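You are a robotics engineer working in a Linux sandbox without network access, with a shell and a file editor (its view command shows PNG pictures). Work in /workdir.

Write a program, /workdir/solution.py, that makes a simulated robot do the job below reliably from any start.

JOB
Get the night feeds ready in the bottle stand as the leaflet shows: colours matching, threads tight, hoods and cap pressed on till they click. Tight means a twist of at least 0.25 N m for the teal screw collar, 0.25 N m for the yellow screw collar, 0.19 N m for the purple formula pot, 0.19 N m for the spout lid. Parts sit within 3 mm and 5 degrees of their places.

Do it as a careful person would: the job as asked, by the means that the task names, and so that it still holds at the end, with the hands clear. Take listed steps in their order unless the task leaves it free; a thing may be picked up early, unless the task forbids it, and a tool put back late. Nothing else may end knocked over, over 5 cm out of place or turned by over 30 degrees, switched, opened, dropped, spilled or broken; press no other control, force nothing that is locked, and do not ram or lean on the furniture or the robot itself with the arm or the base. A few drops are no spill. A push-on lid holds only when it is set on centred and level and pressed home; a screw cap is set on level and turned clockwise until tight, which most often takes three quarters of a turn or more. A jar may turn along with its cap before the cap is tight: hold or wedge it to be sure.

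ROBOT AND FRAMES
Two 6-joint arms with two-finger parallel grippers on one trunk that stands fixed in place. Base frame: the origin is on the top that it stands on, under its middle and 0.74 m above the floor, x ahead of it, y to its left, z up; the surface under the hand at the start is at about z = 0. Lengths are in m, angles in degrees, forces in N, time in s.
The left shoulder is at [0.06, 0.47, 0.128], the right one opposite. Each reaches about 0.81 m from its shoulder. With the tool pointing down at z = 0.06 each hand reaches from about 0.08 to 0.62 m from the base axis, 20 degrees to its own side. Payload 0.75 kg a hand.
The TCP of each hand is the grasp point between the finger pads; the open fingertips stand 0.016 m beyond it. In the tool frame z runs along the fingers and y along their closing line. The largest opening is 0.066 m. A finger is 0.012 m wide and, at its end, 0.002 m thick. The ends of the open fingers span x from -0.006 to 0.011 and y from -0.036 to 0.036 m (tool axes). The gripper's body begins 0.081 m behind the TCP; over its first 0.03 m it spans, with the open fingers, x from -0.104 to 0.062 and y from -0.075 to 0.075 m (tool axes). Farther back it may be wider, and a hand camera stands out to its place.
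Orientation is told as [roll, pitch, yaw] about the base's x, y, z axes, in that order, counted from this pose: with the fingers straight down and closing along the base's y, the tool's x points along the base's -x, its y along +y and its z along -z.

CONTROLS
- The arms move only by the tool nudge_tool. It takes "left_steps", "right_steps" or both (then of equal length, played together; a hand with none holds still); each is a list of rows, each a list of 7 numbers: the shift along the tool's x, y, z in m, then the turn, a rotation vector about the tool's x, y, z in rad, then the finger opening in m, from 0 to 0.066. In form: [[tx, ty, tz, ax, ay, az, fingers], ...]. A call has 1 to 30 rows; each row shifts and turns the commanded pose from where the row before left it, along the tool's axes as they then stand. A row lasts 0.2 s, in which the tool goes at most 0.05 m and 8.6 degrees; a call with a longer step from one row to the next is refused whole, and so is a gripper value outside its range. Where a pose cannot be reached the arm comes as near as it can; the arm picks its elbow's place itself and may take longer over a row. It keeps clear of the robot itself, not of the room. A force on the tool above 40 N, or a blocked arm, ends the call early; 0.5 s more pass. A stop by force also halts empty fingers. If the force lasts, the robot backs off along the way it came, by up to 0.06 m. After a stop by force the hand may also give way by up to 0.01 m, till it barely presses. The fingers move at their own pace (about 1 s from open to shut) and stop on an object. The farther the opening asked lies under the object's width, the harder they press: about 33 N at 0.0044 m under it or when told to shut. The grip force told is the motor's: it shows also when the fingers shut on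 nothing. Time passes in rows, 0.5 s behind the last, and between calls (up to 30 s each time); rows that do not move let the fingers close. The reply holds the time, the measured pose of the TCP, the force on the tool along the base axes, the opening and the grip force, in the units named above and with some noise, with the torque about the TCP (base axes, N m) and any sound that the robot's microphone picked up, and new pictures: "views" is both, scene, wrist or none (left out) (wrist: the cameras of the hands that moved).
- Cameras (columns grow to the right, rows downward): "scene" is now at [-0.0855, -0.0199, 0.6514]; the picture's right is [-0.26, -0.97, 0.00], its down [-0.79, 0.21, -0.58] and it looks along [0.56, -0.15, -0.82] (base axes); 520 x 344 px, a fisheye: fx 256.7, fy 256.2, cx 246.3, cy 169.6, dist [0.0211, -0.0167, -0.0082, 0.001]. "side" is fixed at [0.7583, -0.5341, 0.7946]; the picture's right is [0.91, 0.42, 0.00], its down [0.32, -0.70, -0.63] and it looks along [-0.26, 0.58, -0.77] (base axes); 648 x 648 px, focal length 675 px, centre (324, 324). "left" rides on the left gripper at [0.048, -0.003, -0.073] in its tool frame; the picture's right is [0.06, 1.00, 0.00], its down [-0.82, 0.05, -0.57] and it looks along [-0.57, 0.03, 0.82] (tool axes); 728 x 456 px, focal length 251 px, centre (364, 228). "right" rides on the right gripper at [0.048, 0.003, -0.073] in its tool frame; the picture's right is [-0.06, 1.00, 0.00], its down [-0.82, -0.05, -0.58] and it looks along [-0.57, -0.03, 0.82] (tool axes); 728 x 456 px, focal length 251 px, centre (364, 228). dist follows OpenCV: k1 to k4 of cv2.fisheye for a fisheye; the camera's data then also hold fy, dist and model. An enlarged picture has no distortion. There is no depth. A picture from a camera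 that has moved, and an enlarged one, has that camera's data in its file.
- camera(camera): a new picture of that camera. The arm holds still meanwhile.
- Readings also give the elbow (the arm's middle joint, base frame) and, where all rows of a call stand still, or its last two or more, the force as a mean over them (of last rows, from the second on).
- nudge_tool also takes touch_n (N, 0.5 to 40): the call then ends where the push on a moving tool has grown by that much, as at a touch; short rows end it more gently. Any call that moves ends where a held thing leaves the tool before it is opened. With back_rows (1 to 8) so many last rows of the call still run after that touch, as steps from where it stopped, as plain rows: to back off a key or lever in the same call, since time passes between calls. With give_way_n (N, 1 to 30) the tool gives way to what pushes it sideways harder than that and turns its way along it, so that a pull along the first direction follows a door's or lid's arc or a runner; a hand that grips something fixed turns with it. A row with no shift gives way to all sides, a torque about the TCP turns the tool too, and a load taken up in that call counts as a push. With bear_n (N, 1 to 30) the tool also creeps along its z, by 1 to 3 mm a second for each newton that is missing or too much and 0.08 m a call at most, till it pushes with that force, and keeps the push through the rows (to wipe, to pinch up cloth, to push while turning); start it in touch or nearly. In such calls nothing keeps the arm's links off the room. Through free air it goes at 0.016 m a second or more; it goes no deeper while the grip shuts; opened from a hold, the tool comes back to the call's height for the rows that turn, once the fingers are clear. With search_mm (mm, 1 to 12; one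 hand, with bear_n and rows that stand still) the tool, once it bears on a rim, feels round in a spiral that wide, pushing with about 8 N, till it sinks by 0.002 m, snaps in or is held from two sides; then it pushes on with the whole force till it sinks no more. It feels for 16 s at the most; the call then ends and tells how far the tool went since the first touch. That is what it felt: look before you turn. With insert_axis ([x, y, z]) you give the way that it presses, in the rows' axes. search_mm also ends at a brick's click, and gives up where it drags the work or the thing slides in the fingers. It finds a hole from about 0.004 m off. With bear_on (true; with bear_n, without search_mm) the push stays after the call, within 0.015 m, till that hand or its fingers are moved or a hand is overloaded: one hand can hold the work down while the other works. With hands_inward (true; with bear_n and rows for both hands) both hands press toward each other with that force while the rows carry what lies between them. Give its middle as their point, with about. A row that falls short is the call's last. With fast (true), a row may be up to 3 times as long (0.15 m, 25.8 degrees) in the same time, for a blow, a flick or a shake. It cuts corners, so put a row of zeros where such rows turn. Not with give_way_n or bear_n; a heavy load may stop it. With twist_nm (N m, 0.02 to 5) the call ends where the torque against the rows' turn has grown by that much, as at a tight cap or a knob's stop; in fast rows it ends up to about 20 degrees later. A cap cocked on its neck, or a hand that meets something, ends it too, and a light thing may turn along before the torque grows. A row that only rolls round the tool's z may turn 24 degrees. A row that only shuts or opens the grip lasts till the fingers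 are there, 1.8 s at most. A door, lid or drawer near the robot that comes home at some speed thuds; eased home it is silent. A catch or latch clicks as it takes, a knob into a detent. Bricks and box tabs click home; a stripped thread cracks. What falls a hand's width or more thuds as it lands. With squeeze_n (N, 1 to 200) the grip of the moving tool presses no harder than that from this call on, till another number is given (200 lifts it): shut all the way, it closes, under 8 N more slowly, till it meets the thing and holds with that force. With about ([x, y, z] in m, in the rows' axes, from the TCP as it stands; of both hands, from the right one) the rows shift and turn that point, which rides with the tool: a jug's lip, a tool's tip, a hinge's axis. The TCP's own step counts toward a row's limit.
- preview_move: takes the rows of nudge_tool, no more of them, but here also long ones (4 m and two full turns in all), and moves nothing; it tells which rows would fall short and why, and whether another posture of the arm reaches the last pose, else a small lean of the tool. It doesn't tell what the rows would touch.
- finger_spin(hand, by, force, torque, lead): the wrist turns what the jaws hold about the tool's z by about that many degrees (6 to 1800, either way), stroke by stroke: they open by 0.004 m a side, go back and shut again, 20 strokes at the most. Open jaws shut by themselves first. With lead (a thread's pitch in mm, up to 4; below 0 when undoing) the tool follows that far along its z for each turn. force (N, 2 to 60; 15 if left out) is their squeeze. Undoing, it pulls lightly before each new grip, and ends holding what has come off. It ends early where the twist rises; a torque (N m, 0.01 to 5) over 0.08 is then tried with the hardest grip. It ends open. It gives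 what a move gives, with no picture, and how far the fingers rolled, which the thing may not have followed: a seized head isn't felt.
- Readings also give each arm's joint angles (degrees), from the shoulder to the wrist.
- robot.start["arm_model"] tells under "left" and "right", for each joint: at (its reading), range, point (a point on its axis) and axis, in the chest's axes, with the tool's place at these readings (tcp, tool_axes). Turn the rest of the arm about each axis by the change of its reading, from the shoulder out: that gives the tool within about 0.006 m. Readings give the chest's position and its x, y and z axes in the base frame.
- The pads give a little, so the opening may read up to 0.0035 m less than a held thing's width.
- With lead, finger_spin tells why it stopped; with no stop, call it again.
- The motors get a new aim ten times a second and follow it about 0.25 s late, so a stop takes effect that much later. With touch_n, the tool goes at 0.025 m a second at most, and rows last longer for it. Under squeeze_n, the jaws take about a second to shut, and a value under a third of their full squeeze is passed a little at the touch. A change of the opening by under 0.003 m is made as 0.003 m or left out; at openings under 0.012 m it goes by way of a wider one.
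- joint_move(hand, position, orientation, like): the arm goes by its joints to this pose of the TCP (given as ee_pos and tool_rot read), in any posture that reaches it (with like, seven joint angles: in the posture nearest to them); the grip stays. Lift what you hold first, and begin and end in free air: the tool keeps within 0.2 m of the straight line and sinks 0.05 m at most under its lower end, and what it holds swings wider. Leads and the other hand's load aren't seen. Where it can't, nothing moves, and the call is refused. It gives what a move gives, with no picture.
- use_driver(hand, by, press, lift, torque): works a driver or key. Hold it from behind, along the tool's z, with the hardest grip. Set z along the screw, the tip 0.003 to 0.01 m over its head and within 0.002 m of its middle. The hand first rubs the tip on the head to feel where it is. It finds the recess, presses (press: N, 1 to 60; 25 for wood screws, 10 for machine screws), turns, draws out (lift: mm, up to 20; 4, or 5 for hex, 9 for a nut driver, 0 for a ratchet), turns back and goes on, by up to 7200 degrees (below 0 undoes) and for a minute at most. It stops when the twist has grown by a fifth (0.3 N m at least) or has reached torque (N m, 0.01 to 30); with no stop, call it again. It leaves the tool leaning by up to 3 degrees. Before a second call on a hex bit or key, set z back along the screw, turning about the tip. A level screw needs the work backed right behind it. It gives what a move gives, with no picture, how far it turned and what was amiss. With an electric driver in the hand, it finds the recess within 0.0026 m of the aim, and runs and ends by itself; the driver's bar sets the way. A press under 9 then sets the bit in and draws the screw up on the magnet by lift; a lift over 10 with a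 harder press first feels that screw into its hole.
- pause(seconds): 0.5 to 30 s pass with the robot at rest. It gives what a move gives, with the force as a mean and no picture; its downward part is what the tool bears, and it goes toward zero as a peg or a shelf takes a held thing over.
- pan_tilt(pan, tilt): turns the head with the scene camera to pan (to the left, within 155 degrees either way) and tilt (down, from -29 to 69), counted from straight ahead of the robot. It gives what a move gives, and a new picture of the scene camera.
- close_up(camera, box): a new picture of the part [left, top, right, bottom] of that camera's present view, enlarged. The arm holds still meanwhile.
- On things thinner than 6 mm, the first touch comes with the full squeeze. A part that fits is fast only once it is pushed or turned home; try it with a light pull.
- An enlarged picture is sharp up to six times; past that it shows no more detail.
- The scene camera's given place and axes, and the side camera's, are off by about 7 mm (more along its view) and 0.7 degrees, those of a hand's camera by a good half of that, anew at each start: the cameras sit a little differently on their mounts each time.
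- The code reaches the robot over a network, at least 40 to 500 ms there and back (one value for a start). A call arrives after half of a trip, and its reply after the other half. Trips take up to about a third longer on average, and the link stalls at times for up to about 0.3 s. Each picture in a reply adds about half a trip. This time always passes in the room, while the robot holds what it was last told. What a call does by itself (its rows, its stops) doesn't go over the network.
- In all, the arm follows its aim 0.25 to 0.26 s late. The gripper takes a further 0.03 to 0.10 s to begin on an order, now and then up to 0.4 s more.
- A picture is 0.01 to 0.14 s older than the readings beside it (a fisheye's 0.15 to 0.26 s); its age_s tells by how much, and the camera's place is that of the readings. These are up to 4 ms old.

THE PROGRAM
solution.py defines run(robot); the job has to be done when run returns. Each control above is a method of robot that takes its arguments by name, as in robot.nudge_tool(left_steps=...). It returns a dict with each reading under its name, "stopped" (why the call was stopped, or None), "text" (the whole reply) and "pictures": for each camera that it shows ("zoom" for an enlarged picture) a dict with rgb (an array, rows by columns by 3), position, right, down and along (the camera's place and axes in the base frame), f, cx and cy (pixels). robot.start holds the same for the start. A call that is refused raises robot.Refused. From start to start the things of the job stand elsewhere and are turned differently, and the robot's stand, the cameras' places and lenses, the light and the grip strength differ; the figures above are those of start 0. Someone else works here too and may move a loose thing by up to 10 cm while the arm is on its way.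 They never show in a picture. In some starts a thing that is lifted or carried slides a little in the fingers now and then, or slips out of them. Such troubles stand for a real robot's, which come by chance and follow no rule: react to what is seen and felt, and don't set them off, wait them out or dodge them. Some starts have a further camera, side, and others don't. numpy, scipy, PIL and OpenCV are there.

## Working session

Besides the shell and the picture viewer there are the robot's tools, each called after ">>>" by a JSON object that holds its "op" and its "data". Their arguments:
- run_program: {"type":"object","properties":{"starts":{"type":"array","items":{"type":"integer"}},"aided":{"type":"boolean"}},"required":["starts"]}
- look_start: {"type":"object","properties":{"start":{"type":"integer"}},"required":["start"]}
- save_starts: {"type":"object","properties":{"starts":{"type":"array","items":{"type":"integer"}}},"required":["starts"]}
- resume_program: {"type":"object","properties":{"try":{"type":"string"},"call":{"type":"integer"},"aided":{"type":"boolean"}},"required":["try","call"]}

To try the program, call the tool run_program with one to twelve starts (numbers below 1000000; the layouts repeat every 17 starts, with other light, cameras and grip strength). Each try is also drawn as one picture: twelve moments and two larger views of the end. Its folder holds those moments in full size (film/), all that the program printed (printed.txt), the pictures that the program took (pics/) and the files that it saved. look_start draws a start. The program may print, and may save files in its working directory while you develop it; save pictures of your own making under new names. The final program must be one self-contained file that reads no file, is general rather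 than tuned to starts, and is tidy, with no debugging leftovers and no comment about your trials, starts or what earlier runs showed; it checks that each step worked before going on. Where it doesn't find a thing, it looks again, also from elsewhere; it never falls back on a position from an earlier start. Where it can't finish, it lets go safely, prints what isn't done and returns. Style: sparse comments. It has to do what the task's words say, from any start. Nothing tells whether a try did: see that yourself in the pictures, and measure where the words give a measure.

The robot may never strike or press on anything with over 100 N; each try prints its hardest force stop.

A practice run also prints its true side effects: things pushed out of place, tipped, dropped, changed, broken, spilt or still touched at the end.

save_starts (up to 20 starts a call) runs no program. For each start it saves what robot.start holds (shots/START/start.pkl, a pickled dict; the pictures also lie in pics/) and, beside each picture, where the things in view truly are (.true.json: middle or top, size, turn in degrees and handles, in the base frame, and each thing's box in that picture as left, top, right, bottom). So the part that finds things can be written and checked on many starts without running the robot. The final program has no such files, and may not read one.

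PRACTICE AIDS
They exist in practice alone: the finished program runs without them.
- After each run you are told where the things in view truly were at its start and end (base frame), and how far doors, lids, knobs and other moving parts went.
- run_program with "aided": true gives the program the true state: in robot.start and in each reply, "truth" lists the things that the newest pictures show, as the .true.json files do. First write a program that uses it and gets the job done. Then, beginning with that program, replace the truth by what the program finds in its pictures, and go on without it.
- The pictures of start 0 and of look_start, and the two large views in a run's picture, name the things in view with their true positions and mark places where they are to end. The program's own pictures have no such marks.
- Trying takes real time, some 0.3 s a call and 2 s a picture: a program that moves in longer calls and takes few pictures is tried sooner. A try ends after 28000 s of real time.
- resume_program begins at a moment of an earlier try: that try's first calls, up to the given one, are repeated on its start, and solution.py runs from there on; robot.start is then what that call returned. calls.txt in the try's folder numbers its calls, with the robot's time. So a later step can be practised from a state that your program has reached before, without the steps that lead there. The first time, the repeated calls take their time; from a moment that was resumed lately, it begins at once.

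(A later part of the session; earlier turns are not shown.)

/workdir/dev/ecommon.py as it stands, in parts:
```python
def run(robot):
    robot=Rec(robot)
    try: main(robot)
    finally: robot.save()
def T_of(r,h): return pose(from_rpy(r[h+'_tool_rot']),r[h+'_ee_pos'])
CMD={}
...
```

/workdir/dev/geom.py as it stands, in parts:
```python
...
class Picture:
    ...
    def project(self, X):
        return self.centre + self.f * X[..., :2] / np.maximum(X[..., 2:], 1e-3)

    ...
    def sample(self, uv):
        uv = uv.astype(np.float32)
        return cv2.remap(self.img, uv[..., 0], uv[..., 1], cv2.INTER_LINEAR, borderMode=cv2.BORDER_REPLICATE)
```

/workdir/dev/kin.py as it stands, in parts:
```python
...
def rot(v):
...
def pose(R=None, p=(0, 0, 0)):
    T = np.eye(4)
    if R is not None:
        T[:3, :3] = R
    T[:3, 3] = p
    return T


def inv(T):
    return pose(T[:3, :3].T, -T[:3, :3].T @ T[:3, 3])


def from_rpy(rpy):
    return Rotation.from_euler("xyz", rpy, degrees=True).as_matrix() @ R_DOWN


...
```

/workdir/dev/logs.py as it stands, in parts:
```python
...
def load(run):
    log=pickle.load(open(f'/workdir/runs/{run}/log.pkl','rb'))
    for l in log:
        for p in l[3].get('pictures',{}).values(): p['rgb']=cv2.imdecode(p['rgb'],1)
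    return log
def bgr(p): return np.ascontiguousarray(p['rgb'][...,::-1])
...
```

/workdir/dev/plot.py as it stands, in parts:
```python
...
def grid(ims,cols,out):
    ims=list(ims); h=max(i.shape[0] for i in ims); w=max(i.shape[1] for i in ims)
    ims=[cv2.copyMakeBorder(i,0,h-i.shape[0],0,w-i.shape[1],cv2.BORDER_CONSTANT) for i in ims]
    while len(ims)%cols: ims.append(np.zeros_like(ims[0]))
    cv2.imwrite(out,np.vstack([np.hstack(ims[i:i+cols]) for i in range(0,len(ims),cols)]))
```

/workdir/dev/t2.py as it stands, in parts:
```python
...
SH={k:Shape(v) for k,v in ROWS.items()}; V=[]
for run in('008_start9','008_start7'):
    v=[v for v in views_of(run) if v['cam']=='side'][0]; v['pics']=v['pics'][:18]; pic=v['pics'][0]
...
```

```bash
cd /workdir/dev && cat e5m.py && python -c "
from logs import *
from plot import grid
log=load('009_start9')
ims=[]
for l in log:
    print(l[0],l[1],{k:v for k,v in l[2].items() if 'steps' not in k},[(c,p['rgb'].shape) for c,p in l[3].get('pictures',{}).items()], l[3].get('right_finger_gap'), l[3].get('left_finger_gap'))
"; ls ../start0/pics; cat ../start0/pics/000_side.json
```

```text
def main(robot):
    init(robot); park(robot,'left'); park(robot,'right')
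    pic=robot.start['pictures']['side']; h='right'; p=np.array([.45,-.3,.22])
    v=unit(p+[0,0,.05]-pic['position']); z=unit(np.cross(np.cross(v,-UP),v))
    for name,R in(('x',np.array([v,np.cross(z,v),z]).T),('y',np.array([np.cross(v,z),v,z]).T),('-x',np.array([-v,np.cross(z,-v),z]).T)):
        try: r=robot.joint_move(hand=h,position=p.tolist(),orientation=to_rpy(R).tolist())
        except robot.Refused as e: print(name,e); continue
        for g in((.066,.02,.066) if name=='x' else (.066,)):
          r=robot.nudge_tool(right_steps=[[0,0,0,0,0,0,g]]*5)
          for c,w in((.07,130),(.02,60)):
            d=p-R[:,2]*c-pic['position']; zz=d@pic['along']; u=int(pic['cx']+pic['f']*(d@pic['right'])/zz); vv=int(pic['cy']+pic['f']*(d@pic['down'])/zz)
            robot.close_up(camera='side',box=[max(u-w,0),max(vv-w,0),u+w,vv+w])
    jm(robot,'right',[.33,-.5,.22],-70,0); jm(robot,'left',[.36,.3,.22],-110,0)
    for g in(.066,.04,.02,0):
        robot.nudge_tool(left_steps=[[0,0,0,0,0,0,g]]*5,right_steps=[[0,0,0,0,0,0,g]]*5,views='wrist')
        for h in('left','right'): robot.close_up(camera=h,box=[243,140,485,292])
0 start {} [('scene', (344, 520, 3)), ('right', (456, 728, 3)), ('left', (456, 728, 3)), ('side', (648, 648, 3))] 0.066 0.066
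1 nudge_tool {} [] 0.066 0.066
2 joint_move {'hand': 'left', 'position': [0.36, 0.55, 0.28], 'orientation': [0.0, -9.99999999999999, 14.999999999999998]} [] 0.066 0.066
3 nudge_tool {} [] 0.066 0.066
4 nudge_tool {} [] 0.066 0.066
5 joint_move {'hand': 'right', 'position': [0.36, -0.55, 0.28], 'orientation': [0.0, -9.99999999999999, -14.999999999999998]} [] 0.066 0.066
6 joint_move {'hand': 'right', 'position': [0.45, -0.3, 0.22], 'orientation': [7.951386703658792e-16, -27.549455880819465, -8.4562518270746]} [] 0.066 0.066
7 nudge_tool {} [] 0.066 0.066
8 close_up {'camera': 'side', 'box': [0, 116, 204, 376]} [('zoom', (648, 648, 3))] None None
9 close_up {'camera': 'side', 'box': [25, 227, 145, 347]} [('zoom', (648, 648, 3))] None None
10 nudge_tool {} [] 0.0196 0.066
11 close_up {'camera': 'side', 'box': [0, 116, 204, 376]} [('zoom', (648, 648, 3))] None None
12 close_up {'camera': 'side', 'box': [25, 227, 145, 347]} [('zoom', (648, 648, 3))] None None
13 nudge_tool {} [] 0.066 0.066
14 close_up {'camera': 'side', 'box': [0, 116, 204, 376]} [('zoom', (648, 648, 3))] None None
15 close_up {'camera': 'side', 'box': [25, 227, 145, 347]} [('zoom', (648, 648, 3))] None None
16 joint_move {'hand': 'right', 'position': [0.45, -0.3, 0.22], 'orientation': [-27.54945588081948, 0.0, 81.54374817292542]} [] 0.066 0.066
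17 nudge_tool {} [] 0.066 0.066
18 close_up {'camera': 'side', 'box': [0, 116, 204, 376]} [('zoom', (648, 648, 3))] None None
19 close_up {'camera': 'side', 'box': [25, 227, 145, 347]} [('zoom', (648, 648, 3))] None None
20 joint_move {'hand': 'right', 'position': [0.45, -0.3, 0.22], 'orientation': [0.0, 27.54945588081948, 171.5437481729254]} [] 0.066 0.066
21 nudge_tool {} [] 0.066 0.066
22 close_up {'camera': 'side', 'box': [0, 116, 204, 376]} [('zoom', (648, 648, 3))] None None
23 close_up {'camera': 'side', 'box': [25, 227, 145, 347]} [('zoom', (648, 648, 3))] None None
24 joint_move {'hand': 'right', 'position': [0.33, -0.5, 0.22], 'orientation': [0.0, 0.0, -70.0]} [] 0.066 0.066
25 joint_move {'hand': 'left', 'position': [0.36, 0.3, 0.22], 'orientation': [0.0, 0.0, -109.99999999999997]} [] 0.066 0.066
26 nudge_tool {'views': 'wrist'} [('right', (456, 728, 3)), ('left', (456, 728, 3))] 0.066 0.066
27 close_up {'camera': 'left', 'box': [243, 140, 485, 292]} [('zoom', (456, 728, 3))] None None
28 close_up {'camera': 'right', 'box': [243, 140, 485, 292]} [('zoom', (456, 728, 3))] None None
29 nudge_tool {'views': 'wrist'} [('right', (456, 728, 3)), ('left', (456, 728, 3))] 0.0399 0.0399
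30 close_up {'camera': 'left', 'box': [243, 140, 485, 292]} [('zoom', (456, 728, 3))] None None
31 close_up {'camera': 'right', 'box': [243, 140, 485, 292]} [('zoom', (456, 728, 3))] None None
32 nudge_tool {'views': 'wrist'} [('right', (456, 728, 3)), ('left', (456, 728, 3))] 0.0201 0.0201
33 close_up {'camera': 'left', 'box': [243, 140, 485, 292]} [('zoom', (456, 728, 3))] None None
34 close_up {'camera': 'right', 'box': [243, 140, 485, 292]} [('zoom', (456, 728, 3))] None None
35 nudge_tool {'views': 'wrist'} [('right', (456, 728, 3)), ('left', (456, 728, 3))] 0.0 0.0
36 close_up {'camera': 'left', 'box': [243, 140, 485, 292]} [('zoom', (456, 728, 3))] None None
37 close_up {'camera': 'right', 'box': [243, 140, 485, 292]} [('zoom', (456, 728, 3))] None None
000_left.json
000_left.png
000_right.json
000_right.png
000_scene.json
000_scene.png
000_side.json
000_side.png
{"position": [0.7583, -0.5341, 0.7946], "right": [0.9093, 0.4163, 0.0], "down": [0.3223, -0.704, -0.6328], "along": [-0.2634, 0.5754, -0.7743], "f": 675.1, "cx": 324.0, "cy": 324.0, "age_s": 0.037}
```

View /workdir/start0/pics/000_side.png

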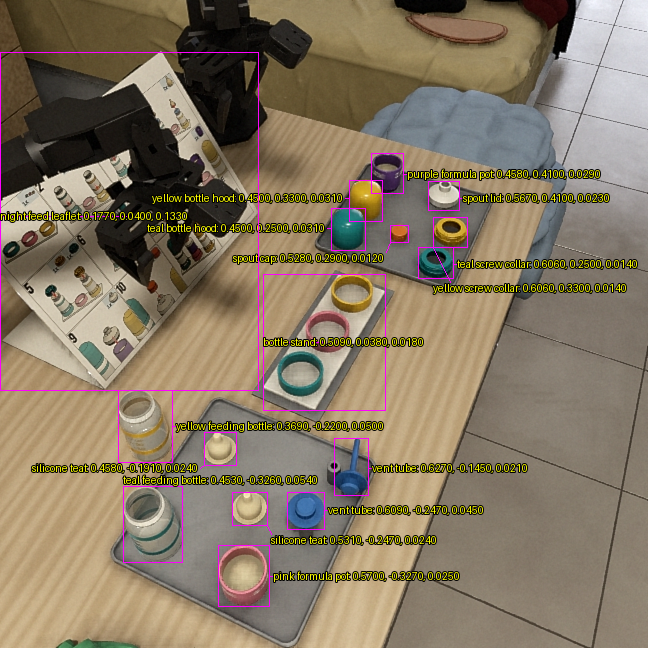

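```bash
cd /workdir/dev && python -c "
from logs import *
from plot import grid
log=load('009_start9')
g=lambda n:cv2.resize((255*(bgr(log[n][3]['pictures']['zoom'])/255.)**0.55).astype(np.uint8),(500,500),interpolation=cv2.INTER_AREA)
grid([g(n) for n in (8,11,18,9,12,19)],3,'m.png')
w=lambda n,c:(255*(bgr(log[n][3]['pictures'][c])/255.)**0.6).astype(np.uint8)
grid([w(26,'right'),w(29,'right'),w(32,'right'),w(35,'right'),w(34,'zoom'),w(37,'zoom')],2,'m2.png')
"
```

```text
(no output)
```

View /workdir/dev/m.png

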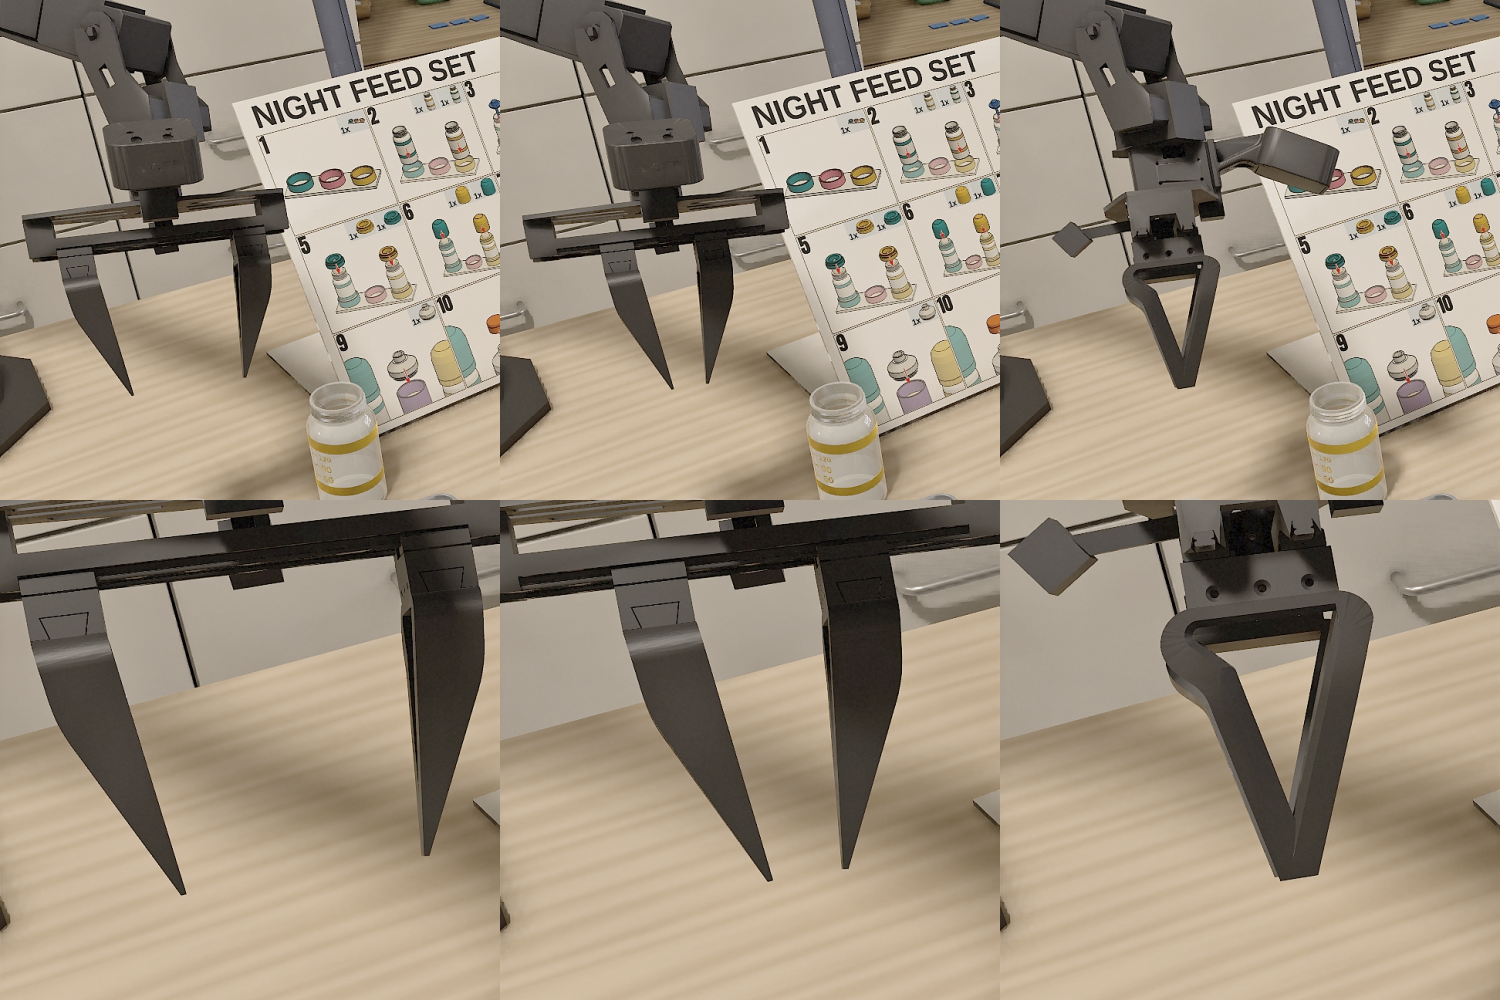

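View /workdir/dev/m2.png

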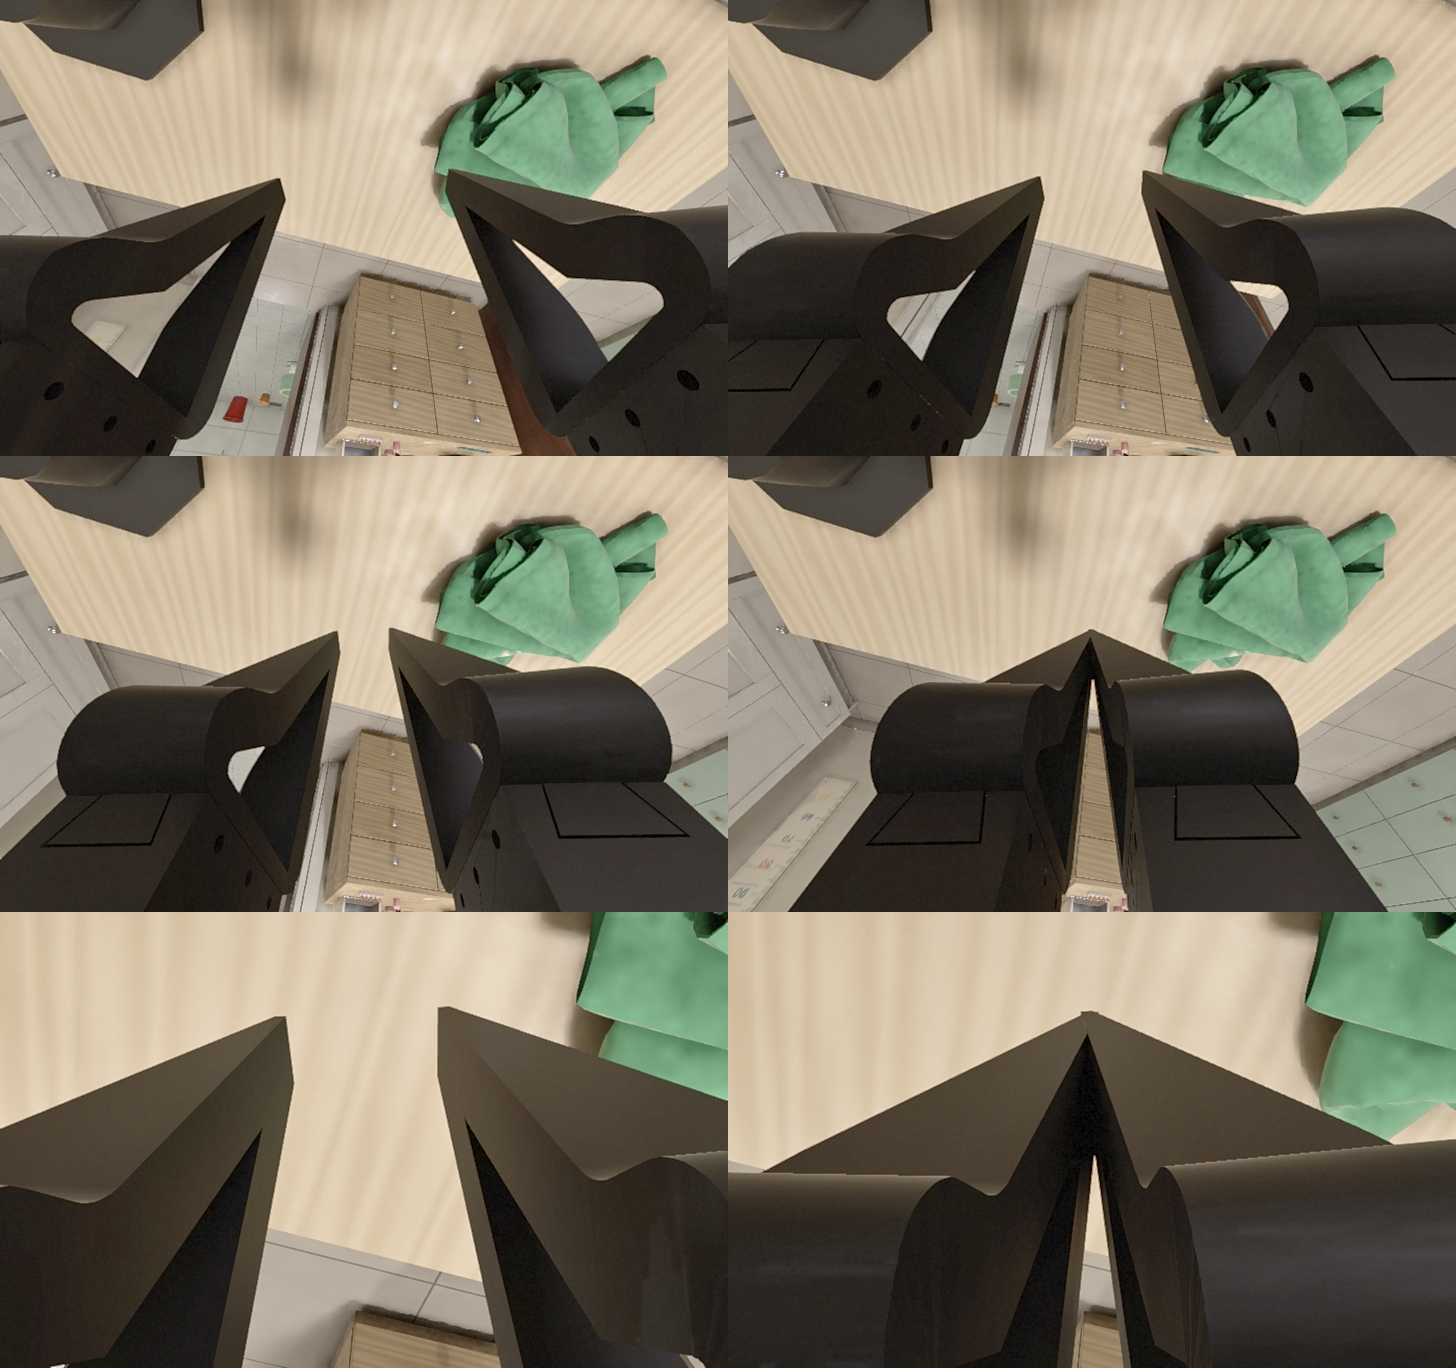

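```bash
cd /workdir/dev && cat > fing.py <<'EOF'
from logs import *
import glob
from scipy.optimize import least_squares
def T_of(r,h): return pose(from_rpy(r[h+'_tool_rot']),r[h+'_ee_pos'])
V=[]
for s in range(17):
    st=pickle.load(open(f'/workdir/shots/{s}/start.pkl','rb'))
    for h in('left','right'): V.append((f's{s}{h}',st['pictures'][h],T_of(st,h),st[h+'_finger_gap']))
for run in('009_start9','008_start7'):
    for l in load(run)[1:]:
        for h in('left','right'):
            if h in l[3].get('pictures',{}) and h+'_ee_pos' in l[3] and l[3][h+'_finger_gap']>0.015: V.append((('s9' if '9' in run[-1] else 's7')+h,l[3]['pictures'][h],T_of(l[3],h),l[3][h+'_finger_gap']))
print(len(V))
# C, A, A', B, D  (x, y beyond half gap, z) mm
M0=np.array([[21,24,-30],[7.7,1.2,16],[7.7,0,16],[-2.7,0,16],[-25,7.5,-48.]])
def samples(M,gap):
    X=[];D=[]
    for s in(-1,1):
        P=M/1000*[1,s,1]+[0,s*gap/2,0]
        for a,b,n,lo,hi in((0,1,24,.1,.95),(2,3,6,.15,.85),(3,4,24,.05,.8)):
            t=np.linspace(lo,hi,n)[:,None]; X.append(P[a]+t*(P[b]-P[a])); D.append(np.tile((P[b]-P[a])*s,(n,1)))
    return np.vstack(X),np.vstack(D)
def proj(pic,Cm,X): return pic.project((X-Cm[:3,3])@Cm[:3,:3])
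def edges(pic,Cm,M,gap,L):
    X,D=samples(M,gap); uv=proj(pic,Cm,X); t=proj(pic,Cm,X+1e-3*D)-uv; t/=np.linalg.norm(t,axis=1,keepdims=True); n=np.c_[-t[:,1],t[:,0]]
    k=np.arange(-L-2,L+2.1,.5); I=pic.sample(uv[:,None]+k[None,:,None]*n[:,None]).max(-1)
    g=(I[:,6:-2]-I[:,2:-6])*(np.minimum(I[:,:-8],I[:,1:-7])<75); j=g[:,1:-1].argmax(1)+1; r=np.arange(len(j))
    sub=.5*(g[r,j-1]-g[r,j+1])/np.minimum(g[r,j-1]-2*g[r,j]+g[r,j+1],-1e-6)
    return uv+n*(k[4:-4][j]+.5*np.clip(sub,-.5,.5))[:,None],n,np.clip(g[r,j]/30,0,1)
def res(pic,Cm,M,gap,E):
    X,D=samples(M,gap); a=proj(pic,Cm,X); t=proj(pic,Cm,X+1e-3*D)-a; t/=np.linalg.norm(t,axis=1,keepdims=True); n=np.c_[-t[:,1],t[:,0]]
    return ((a-E[0])*n).sum(1)*E[2]
names=sorted(set(v[0] for v in V)); x={n:np.zeros(6) for n in names}
W=[(n,Picture(p),inv(T)@Picture(p).told,g) for n,p,T,g in V]
mount=lambda N,d:pose(rot(np.radians(d[3:]))@N[:3,:3],N[:3,3]+d[:3]/1000)
for n,p,N,g in W[:6]: print(n,N[:3,3].round(4),p.f,g,p.size)
M=M0.copy(); sig=np.array([2.5]*3+[.3]*3)
for rnd in range(4):
    for n in names:
        for L in((30,20,10,5,3) if rnd==0 else (4,2)):
            E=[(p,N,g,edges(p,mount(N,x[n]),M,g,L)) for m,p,N,g in W if m==n]
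            x[n]=least_squares(lambda d:np.r_[np.concatenate([res(p,mount(N,d),M,g,e) for p,N,g,e in E])/max(L/4,.5),d/sig],x[n],loss='soft_l1').x
    E=[(n,p,N,g,edges(p,mount(N,x[n]),M,g,3)) for n,p,N,g in W]
    def un(z):
        Mm=M0.copy(); Mm[0,:2]=z[:2]; Mm[1]=[z[2],z[3],z[4]]; Mm[2]=[z[2],z[5],z[4]]; Mm[3]=[z[6],z[9],z[4]]; Mm[4,:2]=z[7:9]
        return Mm,{n:z[10+6*i:16+6*i] for i,n in enumerate(names)}
    def f(z):
        Mm,xx=un(z); r=np.concatenate([res(p,mount(N,xx[n]),Mm,g,e) for n,p,N,g,e in E])/.5
        return np.r_[r/np.sqrt(1+np.abs(r)),np.concatenate([xx[n]/sig for n in names]),(Mm-M0).ravel()/3]
    z=np.r_[M[0,:2],M[1],M[2,1],M[3,0],M[4,:2],M[3,1],np.concatenate([x[n] for n in names])]
    o=least_squares(f,z,max_nfev=4); M,x=un(o.x); print(M.round(2).tolist(),np.median(np.abs(o.fun)))
A=np.array([x[n] for n in names]); print(A.mean(0).round(2),A.std(0).round(2))
for n,p,N,g,e in E[:36:3]: print(n,x[n].round(1),np.median(np.abs(res(p,mount(N,x[n]),M,g,e))).round(2),e[2].mean().round(2))
ims=[]
for n,p,N,g,e in E[:34:6]:
    im=(255*(p.rgb[...,::-1]/255.)**.6).astype(np.uint8); im=cv2.resize(im,None,fx=2,fy=2)
    for q in proj(p,mount(N,x[n]),samples(M,g)[0]): cv2.circle(im,tuple((q*2+.5).astype(int)),1,(0,0,255),-1)
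    ims.append(im[280:700,350:1100])
from plot import grid; grid(ims,2,'m.png')
EOF
time python fing.py
```

```text
48
s0left [ 0.0478 -0.0032 -0.0732] 250.9 0.0659 [728 456]
s0right [ 0.0477  0.0024 -0.0722] 250.9 0.0659 [728 456]
s1left [ 0.0472 -0.0033 -0.073 ] 250.9 0.066 [728 456]
s1right [ 0.0474  0.0032 -0.0726] 250.9 0.066 [728 456]
s2left [ 0.0475 -0.003  -0.073 ] 250.9 0.0659 [728 456]
s2right [ 0.0475  0.0026 -0.0727] 250.9 0.0659 [728 456]
[[16.89, 22.52, -30.0], [7.56, 2.93, 15.96], [7.56, 0.1, 15.96], [-1.8, -0.04, 15.96], [-25.55, 6.62, -48.0]] 0.3697976278211324
[[16.83, 23.1, -30.0], [7.45, 3.32, 16.09], [7.45, 0.05, 16.09], [-1.92, 0.02, 16.09], [-25.35, 6.55, -48.0]] 0.2398881185078144
[[16.84, 23.05, -30.0], [7.46, 3.3, 16.08], [7.46, 0.04, 16.08], [-1.93, 0.02, 16.08], [-25.33, 6.54, -48.0]] 0.24616327595648435
[[16.84, 23.05, -30.0], [7.46, 3.3, 16.08], [7.46, 0.04, 16.08], [-1.93, 0.02, 16.08], [-25.32, 6.54, -48.0]] 0.2449810972059114
[ 0.09  0.55  0.02 -0.01 -0.   -0.03] [2.53 2.09 4.24 0.27 0.22 0.24]
s0left [-3.  -0.2  3.4  0.   0.3 -0.2] 0.09 0.94
s1right [-3.  -1.8  4.7  0.3  0.1  0.3] 0.09 0.97
s3left [-0.1 -1.1 -1.8 -0.1  0.1  0.2] 0.09 0.97
s4right [ 2.8  1.8 -0.7  0.6  0.4 -0. ] 0.09 0.99
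s6left [ 0.4 -3.5  6.9 -0.2 -0.4 -0.3] 0.09 0.96
s7right [-0.6  1.7 -5.1  0.3  0.2  0.3] 1.59 1.0
s9left [-1.5 -1.3  0.2 -0.5  0.4 -0.1] 0.61 0.94
s10right [ 2.5  0.4 -3.8 -0.   0.2  0.3] 0.06 1.0
s12left [-2.   1.8  3.6 -0.1  0.1 -0.4] 0.09 0.97
s13right [ 0.1 -2.3  2.9 -0.1 -0.1  0.2] 0.09 0.93
s15left [-2.3 -1.   5.7 -0.1  0.  -0.2] 0.09 0.98
s16right [-0.3  3.2  4.8 -0.1 -0.5 -0.1] 0.12 0.97
real	0m31.359s
user	0m34.029s
sys	0m0.516s
```

```bash
cd /workdir/dev && cat > fing2.py <<'EOF'
src=open('fing.py').read().split("M=M0.copy(); sig")[0]; exec(src)
M=np.array([[16.84, 23.05, -30.0], [7.46, 3.3, 16.08], [7.46, 0.04, 16.08], [-1.93, 0.02, 16.08], [-25.32, 6.54, -48.0]]); sig=np.array([2.5,2.5,4]+[.3]*3)
ims=[]
for n,p,N,g in W:
    if n[:2] not in('s7','s9'): continue
    x=np.zeros(6)
    for L in(30,20,10,5,3,2):
        e=edges(p,mount(N,x),M,g,L); x=least_squares(lambda d:np.r_[res(p,mount(N,d),M,g,e)/max(L/4,.5),d/sig],x,loss='soft_l1').x
    print(n,g,x.round(2),(mount(N,x)[:3,3]*1000).round(2),np.median(np.abs(res(p,mount(N,x),M,g,e))).round(2),p.f)
    im=(255*(p.rgb[...,::-1]/255.)**.6).astype(np.uint8); im=cv2.resize(im,None,fx=2,fy=2)
    for q in proj(p,mount(N,x),samples(M,g)[0]): cv2.circle(im,tuple((q*2+.5).astype(int)),1,(0,0,255),-1)
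    ims.append(im[280:700,350:1100])
from plot import grid; grid(ims[::3],2,'m.png')
EOF
python fing2.py
```

```text
48
s0left [ 0.0478 -0.0032 -0.0732] 250.9 0.0659 [728 456]
s0right [ 0.0477  0.0024 -0.0722] 250.9 0.0659 [728 456]
s1left [ 0.0472 -0.0033 -0.073 ] 250.9 0.066 [728 456]
s1right [ 0.0474  0.0032 -0.0726] 250.9 0.066 [728 456]
s2left [ 0.0475 -0.003  -0.073 ] 250.9 0.0659 [728 456]
s2right [ 0.0475  0.0026 -0.0727] 250.9 0.0659 [728 456]
s7left 0.0659 [ 6.14 -4.5  -2.91 -0.27 -0.04  0.33] [ 53.74  -7.5  -75.91] 0.08 250.9
s7right 0.0659 [-0.24  0.78 -5.02  0.16  0.23  0.2 ] [ 47.26   4.1  -77.56] 0.05 250.9
s9left 0.066 [-1.46 -0.2  -0.02 -0.11  0.37  0.09] [ 46.1   -3.73 -72.96] 0.14 250.9
s9right 0.066 [-0.65  0.95 -4.37  0.74  0.06 -0.13] [ 46.76   3.69 -76.79] 0.09 250.9
s9left 0.066 [-1.27 -0.6   0.12 -0.16  0.22  0.12] [ 46.18  -3.54 -72.87] 0.15 250.9
s9right 0.066 [-0.92  0.35 -4.4   0.59  0.04 -0.06] [ 46.73   3.7  -76.69] 0.07 250.9
s9left 0.0399 [-1.66 -0.59  0.53 -0.17  0.38  0.13] [ 45.87  -3.65 -72.36] 0.13 250.9
s9right 0.0399 [-0.77  1.14 -3.78  0.95 -0.16  0.26] [ 46.75   4.42 -76.17] 0.16 250.9
s9left 0.0201 [-1.78 -1.04  0.6  -0.21  0.4   0.01] [ 45.99  -3.75 -72.39] 0.1 250.9
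s9right 0.0201 [-0.67  0.61 -4.89  0.64  0.06 -0.06] [ 47.02   3.73 -77.29] 0.1 250.9
s7left 0.0659 [ 5.68 -4.91 -2.89 -0.39 -0.09  0.25] [ 53.71  -7.65 -76.  ] 0.09 250.9
s7right 0.0659 [-0.58  1.54 -5.36  0.18  0.11  0.19] [ 47.29   4.18 -77.67] 0.07 250.9
s7left 0.0538 [ 5.34 -5.17 -3.18 -0.6   0.12  0.11] [ 53.51  -8.07 -76.05] 0.14 250.9
s7right 0.0538 [-0.94  1.22 -4.69  0.14  0.17  0.12] [ 47.19   4.04 -77.58] 0.08 250.9
s7left 0.0421 [ 6.5  -4.11 -2.96 -0.16 -0.64  0.62] [ 54.58  -6.9  -76.05] 0.18 250.9
s7right 0.0421 [-0.45  1.5  -5.48  0.21  0.14  0.21] [ 47.54   4.3  -78.15] 0.07 250.9
s7left 0.0281 [ 5.83 -4.63 -3.86 -0.38  0.14  0.24] [ 53.87  -7.79 -76.68] 0.09 250.9
s7right 0.0281 [-0.41  1.82 -5.84  0.28  0.18  0.3 ] [ 47.56   4.41 -78.36] 0.06 250.9
```

```bash
cd /workdir/dev && python -c "
from logs import *
log=load('009_start9')
for l in log[24:]:
    r=l[3]
    for c,p in r['pictures'].items():
        if c=='left' or (c=='zoom' and l[2]['camera']=='left'): print('   ',c,p['position'],p['right'],p['along'],p['f'],p['cx'],p['cy'],p.get('age_s'))
    if 'left_ee_pos' in r: print(l[0],r['left_ee_pos'],r['left_tool_rot'],r['left_joint angles'],r['left_elbow'])
print(log[26][3]['text']); print(log[26][3].keys())
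"

```

```text
24 [0.3592, 0.5491, 0.2742] [0.0, -9.1, 15.0] [-14.8, -14.9, 0.0, 97.5, 0.0, 88.3, 0.1] [0.0409, 0.465, 0.4332]
25 [0.3582, 0.3029, 0.2139] [-1.0, 0.2, -109.4] [29.3, -2.6, 0.0, 95.9, 0.0, 87.8, -80.1] [0.1, 0.448, 0.4299]
    left [0.3727 0.3478 0.2866] [ 0.9603 -0.2783 -0.0202] [-0.1746 -0.5431 -0.8213] 250.9 364.0 228.0 0.107
26 [0.3584, 0.3028, 0.2134] [-1.1, 0.2, -109.5] [29.3, -2.5, 0.0, 95.8, 0.0, 87.9, -80.3] [0.1001, 0.447, 0.43]
    zoom [0.3727 0.3478 0.2866] [ 0.9603 -0.2784 -0.0201] [-0.1745 -0.5432 -0.8213] 752.6 364.0 264.0 0.106
    left [0.3729 0.3476 0.2868] [ 0.9602 -0.2789 -0.0194] [-0.1743 -0.5434 -0.8212] 250.9 364.0 228.0 0.098
29 [0.3586, 0.3025, 0.2137] [-1.1, 0.2, -109.6] [29.3, -2.5, 0.0, 95.7, 0.0, 87.9, -80.3] [0.1011, 0.447, 0.4301]
    zoom [0.3729 0.3475 0.2869] [ 0.9601 -0.279  -0.0193] [-0.1743 -0.5434 -0.8212] 752.6 364.0 264.0 0.127
    left [0.3731 0.3474 0.287 ] [ 0.9599 -0.28   -0.0189] [-0.1746 -0.5434 -0.8212] 250.9 364.0 228.0 0.126
32 [0.3584, 0.3022, 0.2138] [-1.1, 0.2, -109.6] [29.3, -2.5, 0.0, 95.7, 0.0, 87.9, -80.3] [0.1011, 0.447, 0.4301]
    zoom [0.3731 0.3473 0.287 ] [ 0.9598 -0.28   -0.0189] [-0.1746 -0.5434 -0.8212] 752.6 364.0 264.0 0.099
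    left [0.3733 0.3472 0.2871] [ 0.9595 -0.2811 -0.0186] [-0.1751 -0.5433 -0.8211] 250.9 364.0 228.0 0.104
35 [0.3586, 0.3021, 0.2139] [-1.0, 0.2, -109.7] [29.3, -2.4, 0.0, 95.6, 0.0, 87.9, -80.4] [0.1011, 0.447, 0.4301]
    zoom [0.3733 0.3472 0.2871] [ 0.9595 -0.2811 -0.0186] [-0.1751 -0.5433 -0.8211] 752.6 364.0 264.0 0.113
time_s: 38.9
left_ee_pos: [0.3584, 0.3028, 0.2134]
left_tool_rot: [-1.1, 0.2, -109.5]
left_ft_force: [-6.5, 3.8, -3.9]
left_mean force: [-6.51, 3.71, -3.81]
left_wrist_torque: [-0.05, -0.06, 0.16]
left_finger_gap: 0.066
left_gripper_force: 0.1
left_joint angles: [29.3, -2.5, 0.0, 95.8, 0.0, 87.9, -80.3]
left_elbow: [0.1001, 0.447, 0.43]
right_ee_pos: [0.3306, -0.4991, 0.2151]
right_tool_rot: [-0.8, 0.2, -69.4]
right_ft_force: [5.6, 0.5, 1.0]
right_mean force: [5.23, -0.31, 1.55]
right_wrist_torque: [-0.07, -0.11, 0.12]
right_finger_gap: 0.066
right_gripper_force: 0.0
right_joint angles: [-6.0, -15.7, 0.0, 109.2, -0.2, 87.4, 63.3]
right_elbow: [0.0359, -0.467, 0.4331]
left joints allow a turn about the tool's z of: [90.0, -250.0]
right joints allow a turn about the tool's z of: [110.0, -230.0]
chest position: [0.0001, -0.0002, 0.1283]
chest axes: [[1.0, 0.0, 0.0], [0.0, 1.0, 0.0], [0.0, 0.0, 1.0]]
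head pan, tilt: [-4.1, 29.7]
dict_keys(['stopped', 'text', 'time_s', 'left_ee_pos', 'left_tool_rot', 'left_ft_force', 'left_mean force', 'left_wrist_torque', 'left_finger_gap', 'left_gripper_force', 'left_joint angles', 'left_elbow', 'right_ee_pos', 'right_tool_rot', 'right_ft_force', 'right_mean force', 'right_wrist_torque', 'right_finger_gap', 'right_gripper_force', 'right_joint angles', 'right_elbow', "left joints allow a turn about the tool's z of", "right joints allow a turn about the tool's z of", 'chest position', 'chest axes', 'head pan, tilt', 'pictures'])
```

```bash
cd /workdir/dev && python -c "
from logs import *
from plot import grid
import json
ims=[]
for s in (12,2,3,4,6,8,10,13,14,16,1,5):
    st=pickle.load(open(f'/workdir/shots/{s}/start.pkl','rb')); p=Picture(st['pictures']['side'])
    uv=p.project((np.array([0.53,-0.2+(0.05 if s==16 else 0),0.02])-p.told[:3,3])@p.told[:3,:3]).astype(int)
    im=cv2.getRectSubPix(np.ascontiguousarray(p.rgb[...,::-1]),(300,300),(float(uv[0]),float(uv[1]))); im=cv2.resize(im,(420,420),interpolation=cv2.INTER_CUBIC); cv2.putText(im,str(s),(5,25),0,.9,(0,0,255),2); ims.append(im)
grid(ims,4,'m.png')
"; ls ../shots/12 ../shots/12/pics; head -c 1500 ../shots/12/pics/*side.true.json
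```

```text
../shots/12:
pics
start.pkl

../shots/12/pics:
000_left.json
000_left.png
000_left.true.json
000_right.json
000_right.png
000_right.true.json
000_scene.json
000_scene.png
000_scene.true.json
000_side.json
000_side.png
000_side.true.json
{"time_s": 0.0, "things": [{"name": "bottle stand", "centre": [0.508, 0.05, 0.018], "size": [0.245, 0.082, 0.028], "yaw": 90.0, "tilt": 0, "foot_top_z": [0.004, 0.032], "box": [287, 283, 428, 410]}, {"name": "teal feeding bottle", "centre": [0.427, -0.321, 0.054], "size": [0.054, 0.054, 0.1], "yaw": 93.0, "tilt": 0, "foot_top_z": [0.004, 0.104], "box": [236, 145, 269, 204]}, {"name": "vent tube", "centre": [0.523, -0.152, 0.018], "size": [0.042, 0.042, 0.081], "yaw": -103.0, "tilt": 75, "foot_top_z": [-0.022, 0.057], "box": [247, 251, 293, 279]}, {"name": "silicone teat", "centre": [0.501, -0.238, 0.024], "size": [0.042, 0.042, 0.04], "yaw": 3.0, "tilt": 0, "foot_top_z": [0.004, 0.044], "box": [237, 222, 261, 248]}, {"name": "yellow feeding bottle", "centre": [0.409, -0.07, 0.05], "size": [0.054, 0.054, 0.1], "yaw": -146.0, "tilt": 0, "foot_top_z": [0.0, 0.1], "box": [335, 221, 369, 281]}, {"name": "vent tube", "centre": [0.597, -0.238, 0.017], "size": [0.042, 0.042, 0.081], "yaw": -25.0, "tilt": 75, "foot_top_z": [-0.017, 0.052], "box": [188, 237, 213, 283]}, {"name": "silicone teat", "centre": [0.617, -0.055, 0.02], "size": [0.042, 0.042, 0.04], "yaw": -50.0, "tilt": 0, "foot_top_z": [0.0, 0.04], "box": [246, 324, 273, 352]}, {"name": "pink formula pot", "centre": [0.544, -0.316, 0.025], "size": [0.054, 0.054, 0.042], "yaw": 93.0, "tilt": 0, "foot_top_z": [0.004, 0.046], "box": [185, 199, 219, 237]}, {"name": "teal screw collar", "centre": [0.584, 0.256, 0.014], "size": [0.
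```

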